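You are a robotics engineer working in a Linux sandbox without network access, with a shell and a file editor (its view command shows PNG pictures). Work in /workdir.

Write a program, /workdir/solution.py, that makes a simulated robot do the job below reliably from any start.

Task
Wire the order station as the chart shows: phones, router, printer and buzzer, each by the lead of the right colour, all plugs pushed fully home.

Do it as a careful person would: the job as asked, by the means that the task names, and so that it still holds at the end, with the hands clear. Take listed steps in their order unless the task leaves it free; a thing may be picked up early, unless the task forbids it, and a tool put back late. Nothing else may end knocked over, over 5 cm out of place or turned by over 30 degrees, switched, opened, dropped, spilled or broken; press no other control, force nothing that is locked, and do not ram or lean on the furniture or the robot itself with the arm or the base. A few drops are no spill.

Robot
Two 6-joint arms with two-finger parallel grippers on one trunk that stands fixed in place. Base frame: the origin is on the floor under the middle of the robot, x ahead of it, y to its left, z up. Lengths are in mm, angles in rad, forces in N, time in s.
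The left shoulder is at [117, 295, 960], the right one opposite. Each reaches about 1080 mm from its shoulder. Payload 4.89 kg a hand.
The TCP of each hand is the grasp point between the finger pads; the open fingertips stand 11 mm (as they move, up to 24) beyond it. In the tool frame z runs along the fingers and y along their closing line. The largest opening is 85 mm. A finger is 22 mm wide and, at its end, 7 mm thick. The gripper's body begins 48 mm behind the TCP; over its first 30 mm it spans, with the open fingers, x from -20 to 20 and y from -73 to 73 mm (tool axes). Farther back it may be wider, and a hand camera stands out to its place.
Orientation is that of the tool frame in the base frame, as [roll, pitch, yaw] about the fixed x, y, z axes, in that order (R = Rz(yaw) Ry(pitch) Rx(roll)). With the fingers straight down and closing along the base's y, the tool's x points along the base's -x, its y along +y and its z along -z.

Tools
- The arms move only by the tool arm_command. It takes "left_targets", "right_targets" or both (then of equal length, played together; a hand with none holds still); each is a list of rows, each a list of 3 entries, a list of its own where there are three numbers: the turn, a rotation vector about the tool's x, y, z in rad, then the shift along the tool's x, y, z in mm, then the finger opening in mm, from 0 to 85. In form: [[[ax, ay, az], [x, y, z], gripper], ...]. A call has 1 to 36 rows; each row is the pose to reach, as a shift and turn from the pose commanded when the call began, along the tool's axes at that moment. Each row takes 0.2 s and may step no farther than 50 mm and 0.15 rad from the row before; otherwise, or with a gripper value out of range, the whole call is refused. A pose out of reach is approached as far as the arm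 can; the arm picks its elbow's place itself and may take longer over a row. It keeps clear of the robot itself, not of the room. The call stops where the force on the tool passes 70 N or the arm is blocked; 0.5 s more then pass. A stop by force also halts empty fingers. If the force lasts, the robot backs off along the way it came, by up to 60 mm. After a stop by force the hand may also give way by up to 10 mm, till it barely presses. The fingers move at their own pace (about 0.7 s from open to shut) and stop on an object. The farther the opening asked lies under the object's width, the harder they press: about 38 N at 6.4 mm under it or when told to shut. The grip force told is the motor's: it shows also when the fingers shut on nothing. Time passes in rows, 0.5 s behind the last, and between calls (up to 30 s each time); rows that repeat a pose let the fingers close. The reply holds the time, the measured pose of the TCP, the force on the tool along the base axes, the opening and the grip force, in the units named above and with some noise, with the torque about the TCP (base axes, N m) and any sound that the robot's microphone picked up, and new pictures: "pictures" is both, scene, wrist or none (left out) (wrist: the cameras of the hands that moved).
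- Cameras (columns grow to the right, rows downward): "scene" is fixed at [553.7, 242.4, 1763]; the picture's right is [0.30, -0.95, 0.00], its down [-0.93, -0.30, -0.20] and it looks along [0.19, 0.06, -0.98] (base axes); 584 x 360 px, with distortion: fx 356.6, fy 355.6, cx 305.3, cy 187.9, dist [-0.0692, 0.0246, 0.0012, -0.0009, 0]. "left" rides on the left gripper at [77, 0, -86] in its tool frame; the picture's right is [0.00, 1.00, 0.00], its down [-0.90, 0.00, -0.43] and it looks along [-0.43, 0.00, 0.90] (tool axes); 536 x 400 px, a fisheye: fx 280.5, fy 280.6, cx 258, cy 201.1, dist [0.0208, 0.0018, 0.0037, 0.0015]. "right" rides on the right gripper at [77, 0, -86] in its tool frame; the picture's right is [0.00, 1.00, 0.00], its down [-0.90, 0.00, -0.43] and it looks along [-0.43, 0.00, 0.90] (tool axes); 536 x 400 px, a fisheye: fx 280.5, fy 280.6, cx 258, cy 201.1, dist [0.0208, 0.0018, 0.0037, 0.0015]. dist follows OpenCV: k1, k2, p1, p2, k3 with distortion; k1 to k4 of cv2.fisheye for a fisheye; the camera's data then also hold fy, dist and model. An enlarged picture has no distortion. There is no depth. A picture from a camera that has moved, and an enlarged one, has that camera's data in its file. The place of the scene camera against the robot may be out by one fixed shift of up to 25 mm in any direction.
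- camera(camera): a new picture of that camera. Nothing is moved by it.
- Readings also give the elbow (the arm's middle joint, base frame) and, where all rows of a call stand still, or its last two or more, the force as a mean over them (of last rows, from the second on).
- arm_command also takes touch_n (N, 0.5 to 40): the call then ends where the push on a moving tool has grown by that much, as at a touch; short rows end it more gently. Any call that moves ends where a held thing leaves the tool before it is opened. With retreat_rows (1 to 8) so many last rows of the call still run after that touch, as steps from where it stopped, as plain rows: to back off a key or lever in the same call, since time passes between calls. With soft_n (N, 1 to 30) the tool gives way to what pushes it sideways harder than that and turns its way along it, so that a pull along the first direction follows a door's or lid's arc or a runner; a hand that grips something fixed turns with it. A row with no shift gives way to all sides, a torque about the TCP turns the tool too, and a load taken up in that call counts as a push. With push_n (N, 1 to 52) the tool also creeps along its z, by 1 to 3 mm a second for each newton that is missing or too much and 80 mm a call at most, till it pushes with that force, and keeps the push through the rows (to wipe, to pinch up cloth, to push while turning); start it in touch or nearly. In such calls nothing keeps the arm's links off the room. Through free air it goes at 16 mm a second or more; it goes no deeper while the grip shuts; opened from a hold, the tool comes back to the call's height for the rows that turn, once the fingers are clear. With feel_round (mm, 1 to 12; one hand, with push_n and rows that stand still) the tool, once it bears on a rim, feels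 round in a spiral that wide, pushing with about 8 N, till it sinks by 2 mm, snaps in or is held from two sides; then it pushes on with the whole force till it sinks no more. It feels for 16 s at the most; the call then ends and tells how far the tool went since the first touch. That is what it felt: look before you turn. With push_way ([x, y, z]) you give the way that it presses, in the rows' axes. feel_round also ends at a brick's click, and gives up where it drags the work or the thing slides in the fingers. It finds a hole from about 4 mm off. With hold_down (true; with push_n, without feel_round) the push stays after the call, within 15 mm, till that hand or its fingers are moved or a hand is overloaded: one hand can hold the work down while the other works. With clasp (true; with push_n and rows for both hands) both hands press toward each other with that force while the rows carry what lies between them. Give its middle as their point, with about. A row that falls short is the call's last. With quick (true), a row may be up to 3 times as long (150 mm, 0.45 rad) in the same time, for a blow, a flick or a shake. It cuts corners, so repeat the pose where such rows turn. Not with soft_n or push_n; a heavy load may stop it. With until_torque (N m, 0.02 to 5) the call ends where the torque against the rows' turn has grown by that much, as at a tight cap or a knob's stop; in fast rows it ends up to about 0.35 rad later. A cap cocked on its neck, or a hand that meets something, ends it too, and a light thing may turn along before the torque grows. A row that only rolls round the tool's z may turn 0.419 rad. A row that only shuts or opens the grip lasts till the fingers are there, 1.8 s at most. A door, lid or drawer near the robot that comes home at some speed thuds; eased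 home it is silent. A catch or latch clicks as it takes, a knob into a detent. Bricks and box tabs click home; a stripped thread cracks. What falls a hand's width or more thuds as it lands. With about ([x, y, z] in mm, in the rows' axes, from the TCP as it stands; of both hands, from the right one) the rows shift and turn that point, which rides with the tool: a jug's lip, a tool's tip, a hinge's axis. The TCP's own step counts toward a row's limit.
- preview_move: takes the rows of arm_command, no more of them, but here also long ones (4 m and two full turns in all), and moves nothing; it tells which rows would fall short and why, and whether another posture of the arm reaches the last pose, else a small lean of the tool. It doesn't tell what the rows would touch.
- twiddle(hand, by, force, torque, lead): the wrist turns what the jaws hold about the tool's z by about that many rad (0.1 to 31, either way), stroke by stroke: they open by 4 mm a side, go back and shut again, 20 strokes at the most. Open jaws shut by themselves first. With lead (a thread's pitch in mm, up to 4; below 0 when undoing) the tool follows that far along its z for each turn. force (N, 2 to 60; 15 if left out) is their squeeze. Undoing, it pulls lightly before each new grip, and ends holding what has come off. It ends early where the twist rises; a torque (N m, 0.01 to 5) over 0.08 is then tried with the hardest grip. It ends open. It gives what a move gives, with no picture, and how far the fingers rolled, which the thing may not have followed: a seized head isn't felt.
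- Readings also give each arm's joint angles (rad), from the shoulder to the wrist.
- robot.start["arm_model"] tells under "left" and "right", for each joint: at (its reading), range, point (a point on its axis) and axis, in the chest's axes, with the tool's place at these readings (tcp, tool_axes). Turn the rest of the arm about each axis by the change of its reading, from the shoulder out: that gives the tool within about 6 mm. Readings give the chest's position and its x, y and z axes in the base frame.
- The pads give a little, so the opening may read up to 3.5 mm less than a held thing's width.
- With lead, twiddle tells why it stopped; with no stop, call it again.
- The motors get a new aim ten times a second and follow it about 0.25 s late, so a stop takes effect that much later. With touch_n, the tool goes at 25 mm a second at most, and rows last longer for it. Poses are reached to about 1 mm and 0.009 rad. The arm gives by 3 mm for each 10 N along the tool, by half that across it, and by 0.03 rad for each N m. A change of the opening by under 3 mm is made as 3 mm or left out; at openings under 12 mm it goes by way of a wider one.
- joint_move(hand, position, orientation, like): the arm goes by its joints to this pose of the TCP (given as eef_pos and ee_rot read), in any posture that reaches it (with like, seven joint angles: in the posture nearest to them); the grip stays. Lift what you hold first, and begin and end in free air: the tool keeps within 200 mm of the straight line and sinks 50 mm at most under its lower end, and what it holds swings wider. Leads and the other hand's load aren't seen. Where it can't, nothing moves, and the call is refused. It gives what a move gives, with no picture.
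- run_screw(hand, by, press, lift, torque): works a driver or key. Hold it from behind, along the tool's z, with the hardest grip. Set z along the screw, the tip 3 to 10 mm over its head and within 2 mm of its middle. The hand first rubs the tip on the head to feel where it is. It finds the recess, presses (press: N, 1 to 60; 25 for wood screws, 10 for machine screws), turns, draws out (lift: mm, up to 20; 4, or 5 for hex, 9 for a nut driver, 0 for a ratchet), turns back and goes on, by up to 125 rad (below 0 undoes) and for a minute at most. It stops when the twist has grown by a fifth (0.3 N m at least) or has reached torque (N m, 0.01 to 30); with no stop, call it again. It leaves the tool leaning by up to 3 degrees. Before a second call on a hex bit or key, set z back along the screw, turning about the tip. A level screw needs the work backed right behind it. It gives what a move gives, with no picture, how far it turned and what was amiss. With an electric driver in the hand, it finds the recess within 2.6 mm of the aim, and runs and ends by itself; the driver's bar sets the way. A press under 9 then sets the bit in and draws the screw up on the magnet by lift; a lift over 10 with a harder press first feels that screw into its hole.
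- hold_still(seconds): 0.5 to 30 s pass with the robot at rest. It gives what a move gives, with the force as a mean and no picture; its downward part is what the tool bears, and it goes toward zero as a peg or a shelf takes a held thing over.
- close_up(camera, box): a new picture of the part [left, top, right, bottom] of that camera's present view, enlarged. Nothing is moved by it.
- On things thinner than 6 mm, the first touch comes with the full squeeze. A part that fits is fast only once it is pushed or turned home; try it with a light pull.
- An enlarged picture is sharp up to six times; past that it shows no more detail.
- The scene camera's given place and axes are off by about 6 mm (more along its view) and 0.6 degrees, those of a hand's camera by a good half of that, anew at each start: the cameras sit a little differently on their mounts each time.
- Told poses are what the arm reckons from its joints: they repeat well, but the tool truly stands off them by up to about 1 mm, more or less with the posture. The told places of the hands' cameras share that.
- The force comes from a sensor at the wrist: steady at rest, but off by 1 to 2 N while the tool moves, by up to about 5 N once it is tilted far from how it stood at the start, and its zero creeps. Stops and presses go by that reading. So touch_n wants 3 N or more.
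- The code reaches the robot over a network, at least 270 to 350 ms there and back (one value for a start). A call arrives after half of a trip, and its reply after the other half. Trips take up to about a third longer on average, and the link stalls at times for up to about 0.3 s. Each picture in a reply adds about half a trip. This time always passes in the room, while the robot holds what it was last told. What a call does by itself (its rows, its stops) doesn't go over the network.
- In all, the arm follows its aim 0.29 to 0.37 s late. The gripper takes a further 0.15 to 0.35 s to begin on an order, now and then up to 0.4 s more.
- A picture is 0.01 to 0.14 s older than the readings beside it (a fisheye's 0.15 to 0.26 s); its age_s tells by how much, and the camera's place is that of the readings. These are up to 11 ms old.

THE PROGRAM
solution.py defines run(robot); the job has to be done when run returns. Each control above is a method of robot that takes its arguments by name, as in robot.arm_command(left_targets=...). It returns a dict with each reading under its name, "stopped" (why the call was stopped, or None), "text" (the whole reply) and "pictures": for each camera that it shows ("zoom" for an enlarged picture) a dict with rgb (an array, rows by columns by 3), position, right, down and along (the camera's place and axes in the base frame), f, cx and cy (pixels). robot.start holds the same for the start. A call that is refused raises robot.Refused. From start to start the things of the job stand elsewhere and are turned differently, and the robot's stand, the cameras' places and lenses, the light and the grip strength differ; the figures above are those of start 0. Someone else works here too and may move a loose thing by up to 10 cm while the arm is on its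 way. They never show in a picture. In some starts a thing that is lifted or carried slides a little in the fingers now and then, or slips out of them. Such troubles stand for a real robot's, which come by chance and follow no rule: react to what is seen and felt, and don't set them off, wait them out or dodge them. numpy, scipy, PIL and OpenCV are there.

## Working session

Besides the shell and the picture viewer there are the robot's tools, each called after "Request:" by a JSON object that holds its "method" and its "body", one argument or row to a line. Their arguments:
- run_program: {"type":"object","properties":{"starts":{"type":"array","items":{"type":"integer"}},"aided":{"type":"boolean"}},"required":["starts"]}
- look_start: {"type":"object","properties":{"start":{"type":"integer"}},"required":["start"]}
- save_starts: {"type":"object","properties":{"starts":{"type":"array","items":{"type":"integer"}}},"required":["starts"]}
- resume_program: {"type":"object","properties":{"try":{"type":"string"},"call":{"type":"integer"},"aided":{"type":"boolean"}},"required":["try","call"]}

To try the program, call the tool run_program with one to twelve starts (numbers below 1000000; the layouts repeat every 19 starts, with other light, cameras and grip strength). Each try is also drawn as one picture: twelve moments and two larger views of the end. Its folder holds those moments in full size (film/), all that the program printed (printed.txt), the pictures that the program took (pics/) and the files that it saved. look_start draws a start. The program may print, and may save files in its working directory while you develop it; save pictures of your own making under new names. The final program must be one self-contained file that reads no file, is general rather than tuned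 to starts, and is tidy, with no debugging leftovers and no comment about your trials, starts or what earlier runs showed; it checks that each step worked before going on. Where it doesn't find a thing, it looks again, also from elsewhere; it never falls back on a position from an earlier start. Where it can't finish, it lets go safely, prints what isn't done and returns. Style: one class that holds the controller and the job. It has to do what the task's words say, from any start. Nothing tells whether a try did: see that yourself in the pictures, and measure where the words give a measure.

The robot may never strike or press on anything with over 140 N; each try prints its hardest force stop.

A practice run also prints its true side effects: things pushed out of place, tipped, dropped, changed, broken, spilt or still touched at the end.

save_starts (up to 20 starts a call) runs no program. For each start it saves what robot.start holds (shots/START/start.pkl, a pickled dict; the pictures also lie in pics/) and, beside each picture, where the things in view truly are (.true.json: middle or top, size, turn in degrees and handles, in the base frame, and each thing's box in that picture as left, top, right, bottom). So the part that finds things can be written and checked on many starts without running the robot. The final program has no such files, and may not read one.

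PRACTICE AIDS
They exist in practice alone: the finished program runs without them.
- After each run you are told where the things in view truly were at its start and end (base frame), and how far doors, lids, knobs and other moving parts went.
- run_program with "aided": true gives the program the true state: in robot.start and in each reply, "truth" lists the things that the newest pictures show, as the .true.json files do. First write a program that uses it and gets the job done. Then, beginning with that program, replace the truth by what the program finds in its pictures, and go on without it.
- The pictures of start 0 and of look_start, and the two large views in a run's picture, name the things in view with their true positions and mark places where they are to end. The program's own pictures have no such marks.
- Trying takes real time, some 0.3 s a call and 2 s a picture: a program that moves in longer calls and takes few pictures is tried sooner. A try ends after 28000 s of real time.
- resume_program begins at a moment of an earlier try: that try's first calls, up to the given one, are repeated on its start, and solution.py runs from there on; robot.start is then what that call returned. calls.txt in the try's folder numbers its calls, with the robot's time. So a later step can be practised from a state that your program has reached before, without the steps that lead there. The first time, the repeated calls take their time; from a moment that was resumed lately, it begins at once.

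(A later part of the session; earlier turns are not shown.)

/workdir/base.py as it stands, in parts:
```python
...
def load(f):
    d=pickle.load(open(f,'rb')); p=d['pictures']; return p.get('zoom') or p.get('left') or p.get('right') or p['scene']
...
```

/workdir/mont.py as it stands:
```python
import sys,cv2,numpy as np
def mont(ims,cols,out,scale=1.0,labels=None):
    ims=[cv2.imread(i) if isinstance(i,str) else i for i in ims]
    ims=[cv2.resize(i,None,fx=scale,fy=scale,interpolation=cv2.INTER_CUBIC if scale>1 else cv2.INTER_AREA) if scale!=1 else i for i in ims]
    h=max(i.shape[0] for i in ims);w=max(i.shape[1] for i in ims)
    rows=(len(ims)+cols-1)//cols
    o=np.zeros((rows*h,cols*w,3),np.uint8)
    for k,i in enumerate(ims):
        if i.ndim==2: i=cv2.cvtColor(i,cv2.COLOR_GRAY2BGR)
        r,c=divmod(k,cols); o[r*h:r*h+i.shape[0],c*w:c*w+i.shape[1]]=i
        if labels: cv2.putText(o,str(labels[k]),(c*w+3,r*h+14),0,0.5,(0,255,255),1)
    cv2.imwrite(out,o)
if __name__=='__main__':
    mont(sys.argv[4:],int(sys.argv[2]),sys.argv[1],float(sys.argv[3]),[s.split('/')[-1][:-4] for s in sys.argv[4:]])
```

Request:
{"method": "run_program", "body": {
  "starts": [10,3,12,11],
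  "aided": true
}}

```text
start 10: the program ran to its end; ended at 332 s after 154 calls; force stops 0; side effects: none; picture: runs/008_start10/film.png
truly, at the start (base frame, mm): green lead middle [704.0, 513.0, 742.0]; green plug middle [771.0, 623.0, 745.0], turned -22.0 degrees; green plug middle [730.0, 638.0, 744.0], turned -22.0 degrees; yellow lead middle [626.0, 474.0, 742.0]; yellow plug middle [673.0, 594.0, 745.0], turned -12.0 degrees; yellow plug middle [630.0, 602.0, 744.0], turned -12.0 degrees; pink lead middle [717.0, 252.0, 743.0]; pink plug middle [758.0, 370.0, 745.0], turned -14.0 degrees; pink plug middle [715.0, 379.0, 744.0], turned -14.0 degrees; black lead middle [716.0, 150.0, 742.0]; black plug middle [692.0, 277.0, 746.0], turned 21.0 degrees; black plug middle [651.0, 261.0, 746.0], turned 21.0 degrees; blue lead middle [621.0, -35.0, 742.0]; blue plug middle [676.0, 84.0, 746.0], turned -15.0 degrees; blue plug middle [633.0, 95.0, 746.0], turned -15.0 degrees; white lead middle [698.0, -141.0, 742.0]
truly, at the end (base frame, mm): green lead middle [704.0, 513.0, 742.0]; green plug middle [771.0, 623.0, 745.0], turned -22.0 degrees; green plug middle [730.0, 638.0, 744.0], turned -22.0 degrees; yellow lead middle [626.0, 474.0, 742.0]; yellow plug middle [673.0, 594.0, 745.0], turned -12.0 degrees; yellow plug middle [630.0, 602.0, 744.0], turned -12.0 degrees; pink lead middle [695.0, 249.0, 745.0]; pink plug middle [711.0, 342.0, 748.0], turned -52.0 degrees; pink plug middle [715.0, 379.0, 744.0], turned -15.0 degrees; black lead middle [715.0, 149.0, 742.0]; black plug middle [692.0, 277.0, 746.0], turned 21.0 degrees; black plug middle [650.0, 261.0, 746.0], turned 18.0 degrees; blue lead middle [621.0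, -35.0, 742.0]; blue plug middle [676.0, 84.0, 746.0], turned -15.0 degrees; blue plug middle [633.0, 95.0, 746.0], turned -15.0 degrees; white lead middle [698.0, -141.0, 742.0]
missing ['green phone', 'yellow phone', 'pink phone', 'charger 1', 'charger 2', 'charger 3', 'charger 12 V', 'router 12 V', 'router LAN', 'printer LAN', 'printer BELL', 'buzzer BELL'] real 550

start 3: the program ran to its end; ended at 858 s after 493 calls; force stops 0; side effects: none; picture: runs/008_start3/film.png
truly, at the start (base frame, mm): green lead middle [708.0, 676.0, 745.0]; green plug middle [775.0, 783.0, 745.0], turned -21.0 degrees; green plug middle [734.0, 798.0, 744.0], turned -21.0 degrees; yellow lead middle [686.0, 579.0, 742.0]; yellow plug middle [688.0, 709.0, 745.0], turned 9.0 degrees; yellow plug middle [645.0, 700.0, 744.0], turned 9.0 degrees; pink lead middle [727.0, 235.0, 742.0]; pink plug middle [767.0, 358.0, 745.0], turned -8.0 degrees; pink plug middle [723.0, 363.0, 744.0], turned -8.0 degrees; black lead middle [612.0, 293.0, 742.0]; black plug middle [669.0, 408.0, 746.0], turned -16.0 degrees; black plug middle [627.0, 421.0, 746.0], turned -16.0 degrees; blue lead middle [716.0, 53.0, 743.0]; blue plug middle [760.0, 175.0, 746.0], turned -10.0 degrees; blue plug middle [717.0, 182.0, 746.0], turned -10.0 degrees; white lead middle [744.0, -39.0, 742.0]
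truly, at the end (base frame, mm): green lead middle [711.0, 615.0, 754.0]; green plug middle [767.0, 667.0, 745.0], turned -13.0 degrees; green plug middle [799.0, 725.0, 780.0], turned -90.0 degrees; yellow lead middle [682.0, 539.0, 761.0]; yellow plug middle [690.0, 411.0, 750.0], turned -120.0 degrees; yellow plug middle [799.0, 633.0, 780.0], turned -90.0 degrees; pink lead middle [677.0, 492.0, 759.0]; pink plug middle [800.0, 455.0, 780.0], turned -90.0 degrees; pink plug middle [799.0, 541.0, 780.0], turned -90.0 degrees; black lead middle [676.0, 309.0, 760.0]; black plug middle [801.0, 272.0, 780.0], turned -90.0 degrees; black plug middle [800.0, 335.0, 781.0], turned -90.0 degrees; blue lead middle [683.0, 163.0, 758.0]; blue plug middle [802.0, 152.0, 781.0], turned -90.0 degrees; blue plug middle [802.0, 224.0, 780.0], turned -90.0 degrees; white lead middle [674.0, 76.0, 749.0]
missing ['charger 2', 'charger 3', 'buzzer BELL'] real 1635

start 12: the program ran to its end; ended at 1018 s after 584 calls; force stops 0; side effects: none; picture: runs/008_start12/film.png
truly, at the start (base frame, mm): green lead middle [718.0, 582.0, 744.0]; green plug middle [769.0, 700.0, 745.0], turned -7.0 degrees; green plug middle [727.0, 709.0, 745.0], turned -12.0 degrees; yellow lead middle [699.0, 623.0, 744.0]; yellow plug middle [684.0, 748.0, 745.0], turned 18.0 degrees; yellow plug middle [640.0, 739.0, 744.0], turned 11.0 degrees; pink lead middle [731.0, 211.0, 743.0]; pink plug middle [739.0, 320.0, 745.0], turned -3.0 degrees; pink plug middle [695.0, 320.0, 744.0], turned -3.0 degrees; black lead middle [682.0, 316.0, 742.0]; black plug middle [739.0, 432.0, 746.0], turned -16.0 degrees; black plug middle [697.0, 444.0, 746.0], turned -16.0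 degrees; blue lead middle [716.0, -17.0, 744.0]; blue plug middle [770.0, 107.0, 746.0], turned -23.0 degrees; blue plug middle [740.0, 103.0, 746.0], turned -21.0 degrees; white lead middle [674.0, 9.0, 742.0]
truly, at the end (base frame, mm): green lead middle [717.0, 501.0, 758.0]; green plug middle [799.0, 369.0, 780.0], turned -103.0 degrees; green plug middle [675.0, 662.0, 744.0], turned -54.0 degrees; yellow lead middle [746.0, 453.0, 771.0]; yellow plug middle [800.0, 325.0, 780.0], turned -90.0 degrees; yellow plug middle [799.0, 583.0, 780.0], turned -89.0 degrees; pink lead middle [700.0, 399.0, 758.0]; pink plug middle [800.0, 405.0, 779.0], turned -90.0 degrees; pink plug middle [799.0, 491.0, 780.0], turned -90.0 degrees; black lead middle [699.0, 311.0, 763.0]; black plug middle [801.0, 222.0, 780.0], turned -91.0 degrees; black plug middle [801.0, 285.0, 780.0], turned -90.0 degrees; blue lead middle [676.0, 141.0, 758.0]; blue plug middle [802.0, 102.0, 780.0], turned -90.0 degrees; blue plug middle [802.0, 174.0, 780.0], turned -90.0 degrees; white lead middle [676.0, 13.0, 759.0]
missing ['green phone'] real 1920

start 11: the program ran to its end; ended at 304 s after 127 calls; force stops 0; side effects: pressed on fridge fridge door with the arm or base; picture: runs/008_start11/film.png
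truly, at the start (base frame, mm): green lead middle [842.0, -156.0, 742.0]; green plug middle [970.0, -154.0, 745.0], turned -79.0 degrees; green plug middle [961.0, -111.0, 744.0], turned -79.0 degrees; yellow lead middle [730.0, -185.0, 743.0]; yellow plug middle [830.0, -111.0, 745.0], turned -43.0 degrees; yellow plug middle [797.0, -82.0, 744.0], turned -43.0 degrees; pink lead middle [592.0, -445.0, 742.0]; pink plug middle [697.0, -370.0, 745.0], turned -45.0 degrees; pink plug middle [665.0, -340.0, 744.0], turned -45.0 degrees; black lead middle [553.0, -333.0, 742.0]; black plug middle [672.0, -283.0, 746.0], turned -57.0 degrees; black plug middle [649.0, -246.0, 746.0], turned -57.0 degrees; blue lead middle [427.0, -672.0, 742.0]; blue plug middle [499.0, -559.0, 746.0], turned -12.0 degrees; blue plug middle [456.0, -551.0, 746.0], turned -12.0 degrees; white lead middle [309.0, -584.0, 742.0]
truly, at the end (base frame, mm): green lead middle [842.0, -156.0, 742.0]; green plug middle [970.0, -154.0, 745.0], turned -79.0 degrees; green plug middle [961.0, -111.0, 744.0], turned -79.0 degrees; yellow lead middle [730.0, -185.0, 743.0]; yellow plug middle [830.0, -111.0, 745.0], turned -43.0 degrees; yellow plug middle [797.0, -82.0, 744.0], turned -43.0 degrees; pink lead middle [592.0, -445.0, 742.0]; pink plug middle [697.0, -370.0, 745.0], turned -45.0 degrees; pink plug middle [665.0, -340.0, 744.0], turned -45.0 degrees; black lead middle [553.0, -333.0, 742.0]; black plug middle [672.0, -283.0, 746.0], turned -57.0 degrees; black plug middle [649.0, -246.0, 746.0], turned -57.0 degrees; blue lead middle [427.0, -672.0, 742.0]; blue plug middle [499.0, -559.0, 746.0], turned -12.0 degrees; blue plug middle [456.0, -551.0, 746.0], turned -12.0 degrees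; white lead middle [309.0, -584.0, 742.0]
missing ['green phone', 'yellow phone', 'pink phone', 'charger 1', 'charger 2', 'charger 3', 'charger 12 V', 'router 12 V', 'router LAN', 'printer LAN', 'printer BELL', 'buzzer BELL'] real 459
```

```bash
cd /workdir; head -c 1800 runs/008_start10/log.txt; echo; echo ======; head -c 2500 runs/008_start11/log.txt
```

```text
  out of reach ['charger 1', 'charger 2', 'charger 3', 'charger 12 V']
  out of reach ['charger 1', 'charger 2', 'charger 3', 'charger 12 V']
[1][2][3][4][5]survey left 4 1.74 [826.917 278.847 744.17    0.01 ] [-2.355  0.418  0.912 -0.001 -0.002 -0.   ]
[6]  touch [-155.98   78.25   -3.97   -0.      0.     -0.  ] [0.1 0.7 0.8] stopped in row 20 (left hand): the force on the tool changed by as much as was asked; the commanded pose now lies on the row's line, as far along as the tool got
  refit 1.54 [827.766 279.11  740.201   0.01 ] [-1.733 -1.618  3.589  0.001 -0.001 -0.   ]
[7]white 41 ['jack [ -93.3 -304.1    5.7] [78.  2. -1.] 0.91', 'jack [-136.3 -295.1    5.7] [79. -0.  0.] 0.88']
[8]  seen jack [ -92.  -304.6    1.8] [79.  4. -1.] 0.73
  grasp for buzzer BELL [(np.float64(1.8), 'left', array([ -92.61, -307.66,    2.49,    1.37,    0.  ,    0.2 ]), 21.0)]
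[9]  hover jack [ -92.  -304.6    1.8] [79.  4. -1.] 0.00
[10]white 56 ['jack [ -93.3 -303.6    5.8] [78.  2. -2.] 0.90', 'jack [-136.3 -294.7    5.8] [78.  0. -2.] 0.86']
[11]  seen jack [ -91.9 -303.6    1.6] [78.  4. -1.] 0.72
  grasp for buzzer BELL [(np.float64(1.97), 'left', array([ -92.51, -306.67,    2.49,    1.37,    0.  ,    0.2 ]), 21.0)]
[12]  hover jack [ -91.  -299.2    2.1] [79.  3. -1.] 0.00
[13]white 71 ['jack [-136.2 -295.     5.8] [78.  0. -2.] 0.88', 'jack [ -93.1 -303.9    5.8] [78.  1. -3.] 0.87']
[14]  seen jack [ -91.7 -303.8    1.4] [78.  4. -1.] 0.71
  grasp for buzzer BELL [(np.float64(2.04), 'left', array([ -92.35, -306.95,    2.49,    1.37,    0.  ,    0.2 ]), 21.0)]
[15]  hover jack [ -91.7 -303.8    1.4] [78.  4. -1.] 0.00
[16]white 86 ['jack [ -93.4 -303.8    5.8] [78.  1. -2.] 0.89', 'jack [-136.4 -294.9    5.8] [78.  0. -2.] 0.85']
[17]  seen jack [ -91.8 -303.8    0.8] [78.  4. -
======
  STOPPED stopped in row 8 (left hand): the arm was blocked (forearm on something outside); the commanded pose is now the measured one [-564.96  316.75  306.5     0.77   -0.     -0.01]
  out of reach ['charger 1', 'charger 2', 'charger 3', 'charger 12 V']
  out of reach ['charger 1', 'charger 2', 'charger 3', 'charger 12 V']
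  ASTRAY [-0.1  2.   1.9] t the tool's z of: [1.396, -4.538]
chest position: [-0.1, -0.1, 960.1]
chest axes: [[1.0, 0.0, 0.0], [0.0, 1.0, 0.0], [0.0, 0.0, 1.0]]
hardest press of base, trunk or arm so far: 229 N
stops so far: 1
[1][2][3][4][5]survey right 3 0.14 [ 693.618 -428.64   748.202   -0.796] [ 1.429 -9.676 -0.927  0.001 -0.    -0.002]
[6]  touch [-87.81  97.34  -8.     0.    -0.01   0.  ] [-0.6  0.1  0.6] stopped in row 26 (right hand): the force on the tool changed by as much as was asked; the commanded pose now lies on the row's line, as far along as the tool got
  refit 0.03 [ 690.724 -428.817  740.202   -0.803] [ -0.97  -15.109   2.758   0.003   0.      0.001]
[7]white 44 ['jack [-182.1 -254.5    5.1] [87. -1.  3.] 0.82', 'jack [-139.7 -256.9    5.5] [87. -3.  1.] 0.71']
[8]  seen jack [-140.1 -257.1    7.2] [87. -2.  1.] 0.61
  grasp for buzzer BELL [(np.float64(2.74), 'right', array([-140.4 , -263.37,    3.57,    1.53,    0.  ,    0.2 ]), 21.0)]
[9]  hover jack [-140.1 -257.1    7.2] [87. -2.  1.] 0.00
[10]white 59 ['jack [-181.9 -255.     5. ] [87. -1.  1.] 0.82', 'jack [-139.5 -257.3    5.4] [87. -3. -1.] 0.71']
[11]  seen jack [-140.1 -257.4    6.9] [87. -9. -1.] 0.61
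  grasp for buzzer BELL [(np.float64(3.1), 'right', array([-140.26, -263.65,    3.54,    1.53,   -0.03,    0.2 ]), 21.0)]
[12]  hover jack [-140.1 -257.4    6.9] [87. -9. -1.] 0.00
[13]white 75 ['jack [-182.  -254.9    5.2] [87. -1. -0.] 0.85', 'jack [-139.6 -257.2    5.4] [87. -3. -1.] 0.74']
[14]  seen jack [-140.2 -257.3    6.9] [ 87. -10.  -3.] 0.58
  grasp for buzzer BELL [(np.float64(3.1), 'right', array([-140.4 , -263.63,    3.71,    1.53,   -0.05,    0.2 ]), 21.0)]
[15]  hover jack [-140.2 -257.3    6.9] [ 87. -10.  -3.] 0.00
[16]white 90 ['jack [-182.  -254.9    5.2] [87. -1.  0.] 0.81', 'jack [-139.5 -257.2    5.4] [87. -3. -1.] 0.77']
[17]  seen jack [-140.1 -257.1    6.9] [87. -9. -2.] 0.59
  grasp for buzzer BELL [(np.float64(3.1), 'right', array([-140.3 , -263.41,    3.59,    1.53,   -0.05,    0.2 ]), 21.0)]
[18]  hover jack [-140.1 -257.1    6.9] [87. -9. -2.] 0.00
[19]blue 106 ['lan [ -55.8 -231.3    5.5] [125.  -8.   3.] 0.67', 'lan SIDE [
```

View /workdir/runs/008_start11/film.png

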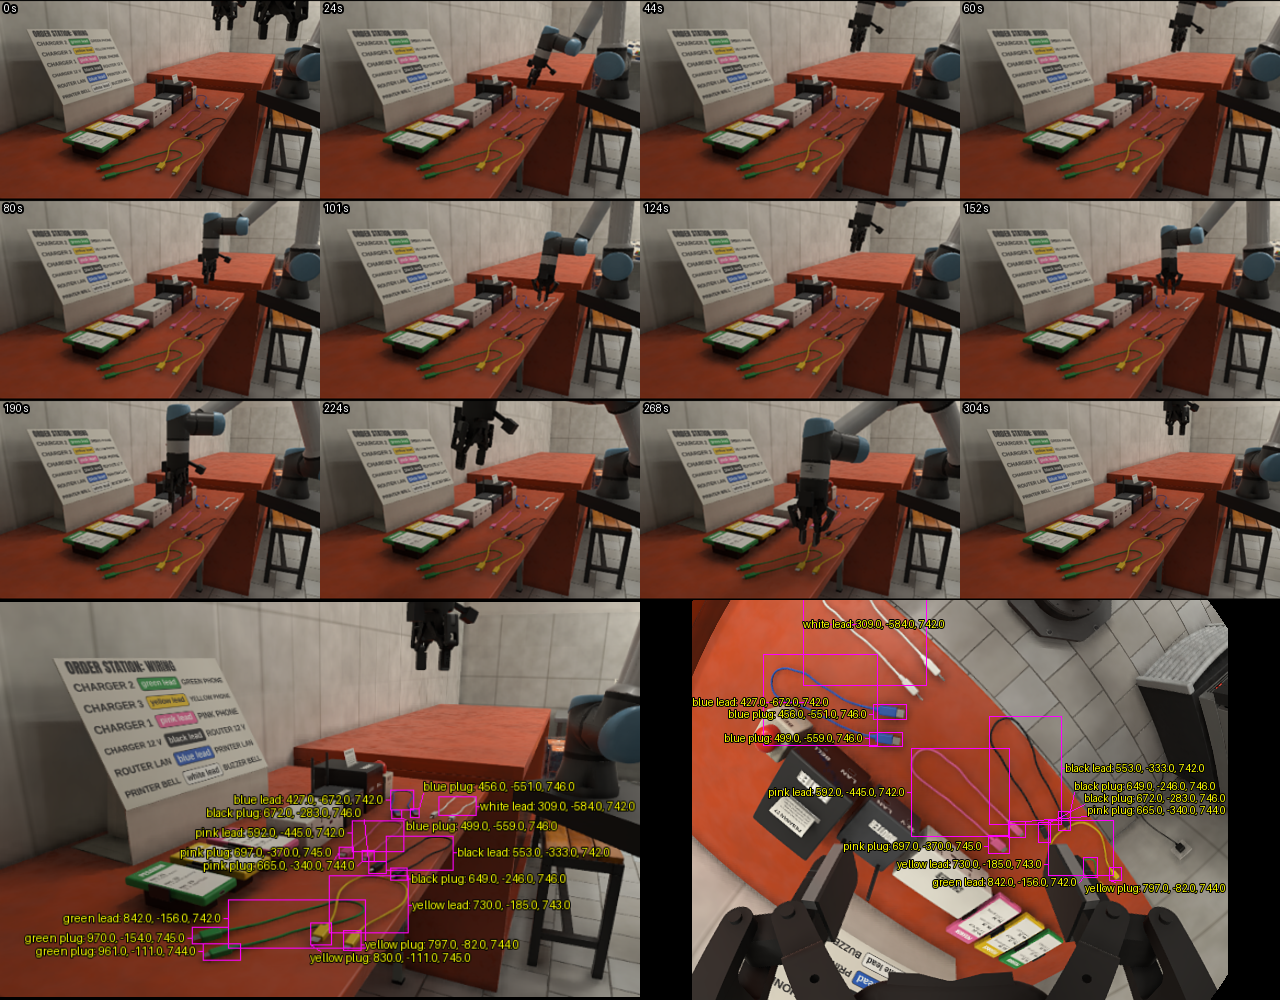

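```bash
cd /workdir; python3 mont.py v/a.png 3 1.0 shots/11/pics/*scene.png shots/11/pics/*left.png shots/30/pics/*scene.png shots/14/pics/*scene.png shots/14/pics/*left.png shots/15/pics/*left.png shots/4/pics/*scene.png shots/4/pics/*left.png shots/4/pics/*right.png; cat > t.py <<'E'
from viz import *
for s in list(range(38)):
    st=pickle.load(open(f'shots/{s}/start.pkl','rb'))
    print(s,'R' if s%19 in (11,14,15) else '',*[np.round(st[h+k]).astype(int) for h in ('left','right') for k in ('_eef_pos',)],np.round(st['left_elbow']).astype(int),end=' | ' if s%2==0 else '\n')
E
python3 t.py
```

```text
0  [ 573  508 1050] [ 559  -37 1028] [  83  423 1384] | 1  [ 414  459 1094] [ 558  -43 1093] [ -78  337 1353]
2  [ 484  420 1050] [ 473   47 1006] [ -13  388 1377] | 3  [ 392  514 1097] [ 560   -5 1090] [ -71  306 1348]
4  [ 549  480 1077] [ 561  -12 1038] [  51  409 1385] | 5  [ 506  439 1044] [ 555  -76 1070] [  12  395 1382]
6  [ 525  524 1090] [ 552  -95 1023] [  36  399 1384] | 7  [ 474  433 1071] [ 557  -60 1047] [ -27  380 1374]
8  [ 527  440 1097] [ 553  -92 1007] [  23  400 1383] | 9  [ 460  510 1085] [ 468   74 1109] [ -23  360 1373]
10  [ 436  446 1077] [ 560  -11 1022] [ -62  356 1362] | 11 R [ 559  -43 1084] [ 440 -469 1109] [ 206  322 1347]
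12  [ 433  584 1051] [ 559   34 1031] [  -8  348 1373] | 13  [ 482  363 1083] [ 553  -95 1070] [ -22  398 1377]
14 R [ 472  -46 1113] [ 399 -612 1056] [ 149  346 1369] | 15 R [ 474  -23 1100] [ 474 -570 1062] [ 139  358 1373]
16  [ 482  499 1024] [ 470   62 1063] [   5  382 1380] | 17  [ 467  454 1041] [ 560  -18 1062] [ -24  375 1374]
18  [ 608  423 1007] [ 560   -5 1025] [ 122  429 1380] | 19  [ 494  511 1047] [ 559  -41 1031] [  13  386 1381]
20  [ 544  456 1024] [ 557  -57 1091] [  56  411 1385] | 21  [ 450  508 1055] [ 560   13 1033] [ -28  356 1371]
22  [ 462  642 1066] [ 473   34 1090] [  33  382 1383] | 23  [ 524  377 1082] [ 555  -80 1041] [  21  405 1383]
24  [ 565  422 1019] [ 559  -40 1031] [  77  417 1385] | 25  [ 424  418 1112] [ 556  -76 1072] [ -80  358 1356]
26  [ 572  562 1086] [ 560  -30 1051] [  86  427 1384] | 27  [ 505  492 1114] [ 555  -78 1036] [   8  386 1381]
28  [ 367  473 1021] [ 560  -11 1083] [-103  296 1332] | 29  [ 455  397 1008] [ 558  -54 1085] [ -34  385 1373]
30 R [ 559  -41 1034] [ 524 -554 1076] [ 210  320 1345] | 31  [ 563  536 1026] [ 560  -18 1040] [  85  425 1384]
32  [ 495  386 1057] [ 556  -67 1054] [  -5  397 1379] | 33 R [ 560  -30 1021] [ 400 -614 1076] [ 208  324 1347]
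34 R [ 558  -45 1029] [ 426 -602 1011] [ 212  318 1343] | 35  [ 439  586 1015] [ 558   49 1046] [   4  360 1377]
36  [ 548  590 1090] [ 560  -30 1087] [  73  420 1385] | 37  [ 457  384 1041] [ 550 -103 1101] [ -41  386 1371]
```

View /workdir/v/a.png

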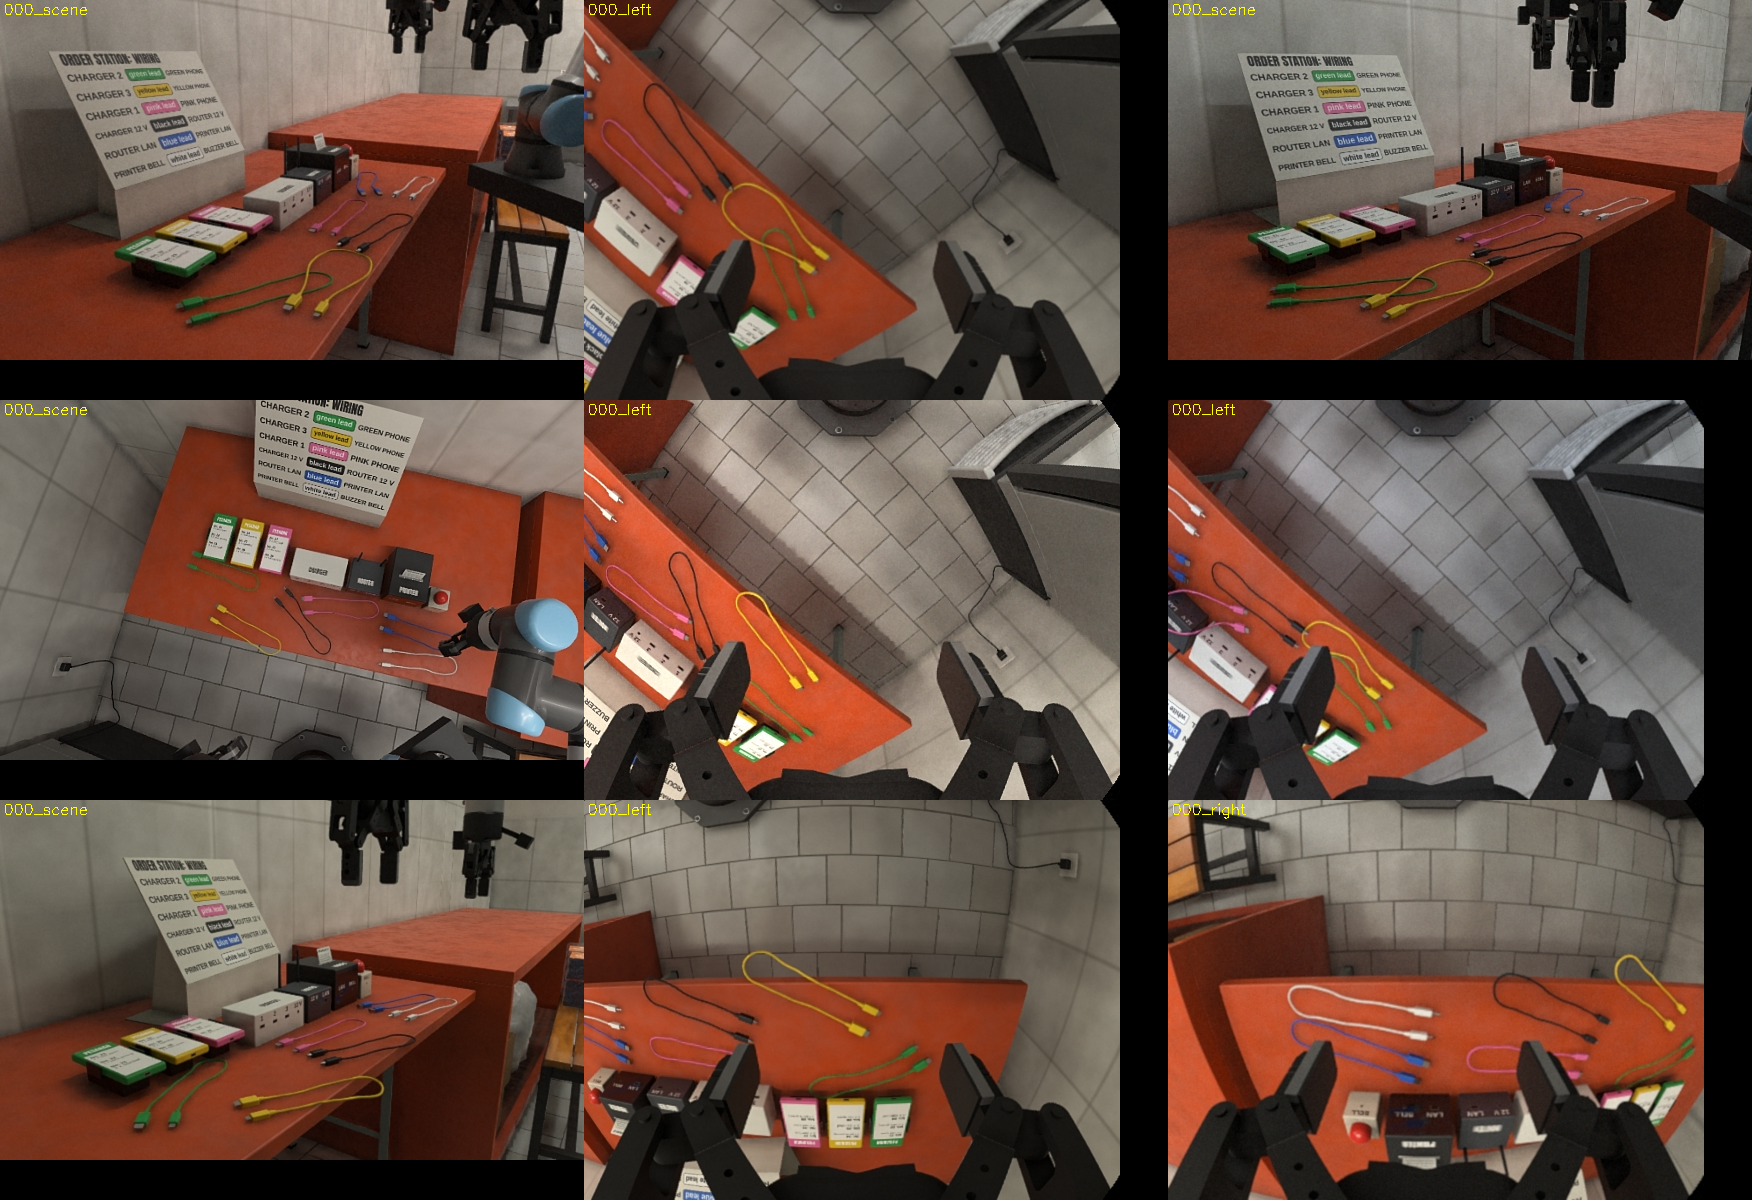

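```bash
cd /workdir; sed -e 's/np.float64//g; s/array//g; s/stopped in row.*got/TOUCH/; s/  */ /g' runs/008_start12/log.txt | grep -v "seen\|out of reach" | cut -c1-230 | head -120
```

```text
[1][2][3][4][5]survey left 8 0.08 [815.018 344.481 741.063 0. ] [ 1.538 1.51 -1.647 -0.006 0. -0. ]
[6] touch [-155.81 76.18 -0.86 -0. 0. -0. ] [-0.1 0.1 0.7] TOUCH
 refit 0.11 [814.832 344.331 740.202 0. ] [ 1.477 0.745 -1.374 -0.006 -0. 0. ]
[7]white 41 ['jack [-171. -217.3 5.3] [89. -0. 1.] 0.93', 'jack [-127.4 -200.7 5.5] [88. -0. -2.] 0.92']
 grasp for buzzer BELL [((0.45), 'left', ([-128.29, -207.32, 5.21, 1.55, 0. , 0.2 ]), 21.0)]
[9] hover jack [-129.4 -202.6 6.9] [89. -2. -3.] 0.93
 down None 0.6 [ 0.1 -0.3 -0.1]
 grip 10.8 11.0 28.6 [-0.1 -0.6 -0.1]
[10] held jack [ -75.3 -375.2 55.9] [ 0. -0. 0.] 0.43 moved [ 1. -0.6 0.2] 0.0
[11] hole buzzer BELL [('buzzer BELL', 1.42)] [ 0. 0.12 -0.19]
[12] push 0 0 1:1.0/2,1,1 3:2.4/6,1,0 5:4.7/4,2,0 7:5.0/10,-0,-1 9:5.5/12,-1,-1 11:6.7/15,-1,-1 13:7.5/18,-2,-2 15:11.8/11,-0,-2S 17:11.9/17,-1,-2 19:12.0/24,-3,-5 21:13.0/25,-4,-6 23:14.1/28,-4,-6
 pull 13.6:13.8/0.8 12.9:13.8/-2.3 12.2:13.8/-2.7
[13]white 101 ['jack [-168.3 -242. 4.9] [70. -3. 0.] 0.93']
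 grasp for printer BELL [((1.68), 'left', ([-169.09, -244.59, 3.46, 1.22, -0.05, 0.2 ]), 21.0)]
[15] hover jack [-170.2 -241.9 4.9] [69. -6. -1.] 0.89
 down None -0.0 [-0.5 -0.3 -0.2]
 grip 11.2 11.0 28.4 [ 0.1 -0.2 0.1]
[16] held jack [ -75.9 -297.7 55.4] [ 0. -0. 1.] 0.91 moved [ 1.5 -0.9 0.3] 0.6
[17] hole printer BELL [('printer BELL', 1.03)] [ 0. -0.08 -0.08]
[18] push 0 0 1:0.8/0,-0,-1 3:2.6/2,2,0 5:3.8/4,2,1 7:6.3/2,1,2 9:7.6/4,2,2 11:8.4/8,0,1 13:9.3/10,-1,-0 15:10.2/14,-0,-1 17:14.3/9,1,1S 19:14.4/15,0,-1 21:14.3/20,-2,-2 23:14.4/27,-3,-5
 pull 13.9:14.4/1.3 13.2:14.4/-2.4 12.5:14.4/-2.7
[19]blue 160 ['lan [ -43.3 -239.3 5.3] [67. -5. -2.] 0.84', 'lan [ -73.5 -243.3 5.5] [67. -7. -3.] 0.81']
 grasp for router LAN [((2.86), 'left', ([ -76.45, -249.03, 2.96, 1.19, 0. , 0.2 ]), 25.0)]
[21] hover lan [ -75.8 -243.3 5.9] [68. -1. -1.] 0.98
 down None -0.0 [0.1 0.1 0.2]
 grip 15.2 15.0 29.0 [ 0.2 -0.2 0.1]
[22] held lan [ -74.3 -171.3 55.2] [ 0. -0. 0.] 0.72 moved [ 0.8 -0.5 0.3] 0.4
[23] hole router LAN [('router LAN', 1.43)] [0. 0.15 0.05]
[24] push 0 0 1:0.8/2,2,1 3:2.4/5,1,1 5:5.2/4,2,2 7:5.9/6,1,1 9:6.5/10,2,1 11:7.5/13,0,-1 13:11.0/8,2,0S 15:12.1/12,0,0 17:12.2/19,1,-1 19:12.2/24,-1,-2 21:12.3/31,-2,-3
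 pull 11.8:12.2/2.7 11.1:12.2/0.7 10.4:12.1/-2.1 9.7:12.1/-2.3 9.0:12.1/-5.4
[25]blue 220 ['lan [ -23.4 -228.9 5.6] [33. -2. -2.] 0.79']
 grasp for printer LAN [((1.01), 'left', ([ -29.8 , -232.77, 6.13, 0.59, -0.12, 0.32]), 25.0)]
[27] hover lan [ -25.6 -229. 6.2] [33. -2. -1.] 0.94
 down None 0.9 [-0.3 0. 0.5]
 grip 15.6 15.0 28.8 [0. 0.3 0.2]
[28] held lan [ -74.1 -243.1 55.7] [ 0. -0. 0.] 0.56 moved [ 0.3 -0.3 0.2] 0.3
[29] hole printer LAN [('printer LAN', 0.92)] [0. 0.04 0.1 ]
[30] push 0 0 1:1.1/5,1,-0 3:1.1/11,1,-2
 push 0 1.2 1:1.0/3,2,1 3:1.2/8,2,-1 5:1.3/13,-0,-2
 push 0 -1.2 1:0.2/6,0,-1 3:1.3/10,-0,-4
 push 1.2 0 1:0.8/5,3,-0 3:1.3/8,3,-1 5:1.3/15,1,-3
 push -1.2 0 1:1.0/3,-1,-1 3:1.3/10,-2,-2
 push 0 2.4 1:1.2/3,1,2 3:1.5/6,0,1 5:1.5/13,-0,-1
 push 0 -2.4 1:-0.6/10,-2,-4
[31]blue 293 ['lan [-113.4 -247.7 5.4] [-7. -1. -2.] 0.85']
 grasp for printer LAN [((0.0), 'left', ([-115.88, -247.42, 2.49, -0.12, 0. , 0.2 ]), 25.0)]
[33] hover lan [-114.1 -247.7 5.5] [-7. -0. -1.] 0.97
 down None 0.1 [-0.3 0.2 -0.1]
 grip 15.2 15.0 29.0 [ 0.1 0.5 -0.1]
[34] held lan [ -75.3 -243.3 55. ] [-0. 0. -0.] 0.80 moved [-0.4 -0.4 -0.2] -0.3
[35] hole printer LAN [('printer LAN', 0.86)] [ 0. 0.01 -0.17]
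[36] push 0 0 1:1.8/2,0,2 3:2.8/5,1,2 5:5.4/3,-0,2 7:6.3/7,1,1 9:7.1/10,1,0 11:8.1/14,-1,0 13:12.2/8,0,1S 15:12.3/14,-1,-0 17:12.3/21,-1,-1 19:12.3/24,-2,-2 21:12.3/31,-3,-3
 pull 11.8:12.2/4.2 11.1:12.4/0.2 10.4:12.4/-0.1 9.7:12.3/-2.9
[37]black 348 ['barrel [-74.2 87.1 5.3] [73. -6. -4.] 0.81', 'barrel [-116.3 99.5 5.3] [73. -7. -5.] 0.77']
 grasp for router 12 V [((0.0), 'left', ([-75.23, 84.54, 2.49, 1.28, 0. , 0.2 ]), 22.0)]
[39] hover barrel [-75.6 87.9 4.6] [73. -2. -1.] 0.94
 down None -0.2 [-0.2 0. 0. ]
 grip 12.0 12.0 28.9 [-0.5 -0.1 -0.1]
[40] held barrel [ -71. -123.4 56.2] [ 0. -0. 1.] 0.69 moved [ 0.7 -0.5 0.2] 0.3
[41] hole router 12 V [('router 12 V', 0.95)] [ 0. 0.15 -0.1 ]
[42] push 0 0 1:1.9/1,-1,1 3:2.4/4,0,3 5:3.9/8,0,3 7:5.5/10,-1,2 9:6.0/13,-1,2 11:9.6/8,1,2S 13:10.4/11,-0,3 15:10.5/18,0,2 17:10.5/25,-1,1 19:10.6/30,-3,-0
 pull 10.1:10.6/2.9 9.4:10.6/0.5 8.7:10.6/0.1 8.0:10.6/-2.1 7.3:10.6/-1.9 6.6:10.6/-4.9
[43]black 408 ['barrel [-119.8 87.9 5.5] [62. -9. 2.] 0.83']
 grasp for charger 12 V [((0.0), 'left', ([-121.3 , 85.21, 5.04, 1.07, -0.14, 0.2 ]), 22.0)]
[45] hover barrel [-121. 88.2 5.1] [62. -4. -2.] 0.87
 down None 0.7 [-0.1 0.2 -0.6]
 grip 12.8 12.0 29.2 [ 0.2 -0.2 0.8]
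[46] held barrel [-70. -60.4 56.3] [ 0. -0. 1.] 0.85 moved [ 1.1 -0.1 0.4] 0.8
[47] hole charger 12 V [('charger 12 V', 1.26)] [ 0. -0.02 -0.02]
[48] push 0 0 1:1.8/2,1,0 3:2.9/5,-0,1 5:4.1/8,1,0 7:5.3/12,0,0 9:5.9/14,-1,-1 11:9.7/8,-0,0S 13:9.8/14,-1,-1 15:9.8/21,-1,-2 17:9.8/28,-1,-3
 pull 9.3:9.9/3.7 8.6:9.9/4.0 7.9:9.9/0.2 7.2:9.9/-2.5 6.5:9.9/-2.0 5.8:9.8/-6.4
[49]pink 466 ['usb-c [-122.7 -21.6 3.8] [69. -9. 3.] 0.83', 'usb-a [-74.9 -24.6 4.3] [77. -7. 1.] 0.82']
 grasp for pink phone [((0.0), 'left', ([-124.16, -24.12, 3.3 , 1.21, 0. , 0.2 ]), 23.0)]
[51] hover usb-c [-124.8 -22. 4.8] [69. -3. -2.] 0.96
 down None 0.8 [-0.8 0.1 0.5]
 grip 13.2 13.0 28.9 [-0.3 0.6 0.9]
[52] held usb-c [-68.2 146.2 55.9] [ 0. 0. -0.] 0.82 moved [ 1.1 -0.7 0.2] -0.1
[53] hole pink phone [('pink phone', 1.24)] [ 0. 0.08 -0.26]
[54] push 0 0 1:0.9/5,-1,-1 3:1.3/8,-1,-2 5:2.3/11,-0,-3
 push 0 1.2 1:0.1/4,-1,-1 3:1.6/7,1,0 5:2.4/11,0,-0
 push 0 -1.2 1:0.5/4,-1,-3 3:0.9/10,-1,-4
 push 1.2 0 1:0.3/7,-0,-2 3:0.3/10,-1,-2
 push -1.2 0 1:0.6/4,-1,-0 3:1.4/8,-1,-2 5:2.6/10,-0,-2 7:3.7/14,-1,-4 9:6.8/11,-1,-4S 11:6.9/18,-1,-5 13:7.0/22,1,-6 15:7.0/27,-1,-7
 pull 6.5:7.0/4.0 5.8:6.9/0.6 5.1:6.9/-3.7
[55]pink 539 ['usb-a [-49.7 -7.7 5.1] [11. 2. -2.] 0.89']
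 grasp for charger 1 [((0.07), 'left', ([-52.71, -8.16, 2.75, 0.2 , 0. , 0.2 ]), 27.0)]
[57] hover usb-a [-51.1 -7.8 5.1] [11. 0. -2.] 0.96
 down None 0.1 [ 0.5 -0.2 -0.3]
 grip 16.8 17.0 28.9 [ 0.5 -0. 0. ]
[58] held usb-a [-71.6 60. 55.3] [ 0. -0. 1.] 0.80 moved [ 0.3 -0.5 0.1] 0.8
[59] hole charger 1 [('charger 1', 1.39)] [ 0. -0.07 -0.11]
[60] push 0 0 1:0.9/2,-0,2 3:2.3/7,0,2 5:3.6/9,1,1 7:4.6/13,0,0 9:8.1/9,1,1S 11:9.3/9,1,1 13:9.4/16,0,-1 15:9.4/22,0,-2 17:9.4/29,0,-5
 pull 8.9:9.3/5.3 8.2:9.3/0.6 7.5:9.3/1.0 6.8:9.3/-2.5 6.1:9.2/-5.7
[61][62]yellow 597 ['usb-c [-173.7 396. 4.5] [101. 2. 0.] 0.90', 'usb-a [-129.8 404. 5.2] [108. 1. 1.] 0.86']
 grasp for charger 3 [((0.0), 'left', ([-129.44, 401.67, 3.41, 1.88, 0. , 0.2 ]), 27.0)]
[64] hover usb-a [-131.6 402.7 5.3] [108. -1. -2.] 0.95
 down None 0.5 [0.2 0.2 0.6]
 grip 17.2 17.0 28.2 [ 0.4 -0. 0.4]
[65] held usb-a [-70.1 -20.7 56.5] [0. 0. 0.] 0.79 moved [ 1.4 -0.9 0.3] -0.0
[66] hole charger 3 [('charger 3', 1.13)] [ 0. 0.15 -0.07]
[67] push 0 0 1:0.8/5,1,0 3:2.1/7,2,1 5:3.2/8,1,0 7:4.4/13,2,-1 9:7.6/8,1,0S 11:8.8/11,1,-3 13:8.9/18,1,-4 15:8.8/23,2,-4 17:9.0/29,-0,-5
 pull 8.5:8.8/2.3 7.8:8.8/2.1 7.1:8.7/-2.8
[68]yellow 655 ['usb-c [-146.6 288.6 4.3] [104. 2. 3.] 0.87']
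 grasp for yellow phone [((0.26), 'left', ([-146.19, 286.11, 2.49, 1.82, 0. , 0.2 ]), 23.0)]
[70] hover usb-c [-148.5 288.1 4.3] [104. -1. -1.] 0.97
 down None 0.3 [ 0.6 0.3 -0.3]
 grip 13.2 13.0 28.8 [ 0.1 0.2 -0.3]
[71] held usb-c [-68.4 237.8 54.9] [ 0. -0. -0.] 0.84 moved [ 1.2 -0.4 0.3] -0.2
[72] hole yellow phone [('yellow phone', 1.22)] [ 0. 0.02 -0.15]
[73] push 0 0 1:0.4/3,-1,-0 3:1.4/6,-0,1 5:2.0/10,-2,0
 push 0 1.2 1:0.4/5,1,-2 3:0.5/10,-0,-2
 push 0 -1.2 1:0.9/4,0,-1 3:1.4/7,1,-2 5:2.8/11,-0,-3 7:3.6/15,1,-3 9:7.2/9,0,-3S 11:7.3/16,1,-4 13:7.4/22,2,-6 15:7.3/29,2,-7
 pull 6.8:7.1/4.7 6.1:7.0/0.7 5.4:7.1/-2.9
[74]green 721 ['usb-a [-59.4 294.6 4.2] [ 76. -16. 2.] 0.80', 'usb-c [-81.3 265. 4.4] [102. -9. 1.] 0.71']
 grasp for green phone [((5.43), 'left', ([-80.41, 258.19, 4.74, 1.76, -0.12, 0.2 ]), 23.0)]
[76] hover usb-c [-83.5 264.2 5.7] [100. -2. -6.] 0.96
 down None 0.3 [0. 0.2 0.5]
 grip 13.6 13.0 28.7 [-0.5 0.4 0.2]
[77] held usb-c [-68.7 329.5 55.9] [ 0. -0. 0.] 0.71 moved [ 1.3 -0.6 0.5] 0.3
[78] hole green phone [('green phone', 1.27)] [ 0. 0.02 -0.22]
```

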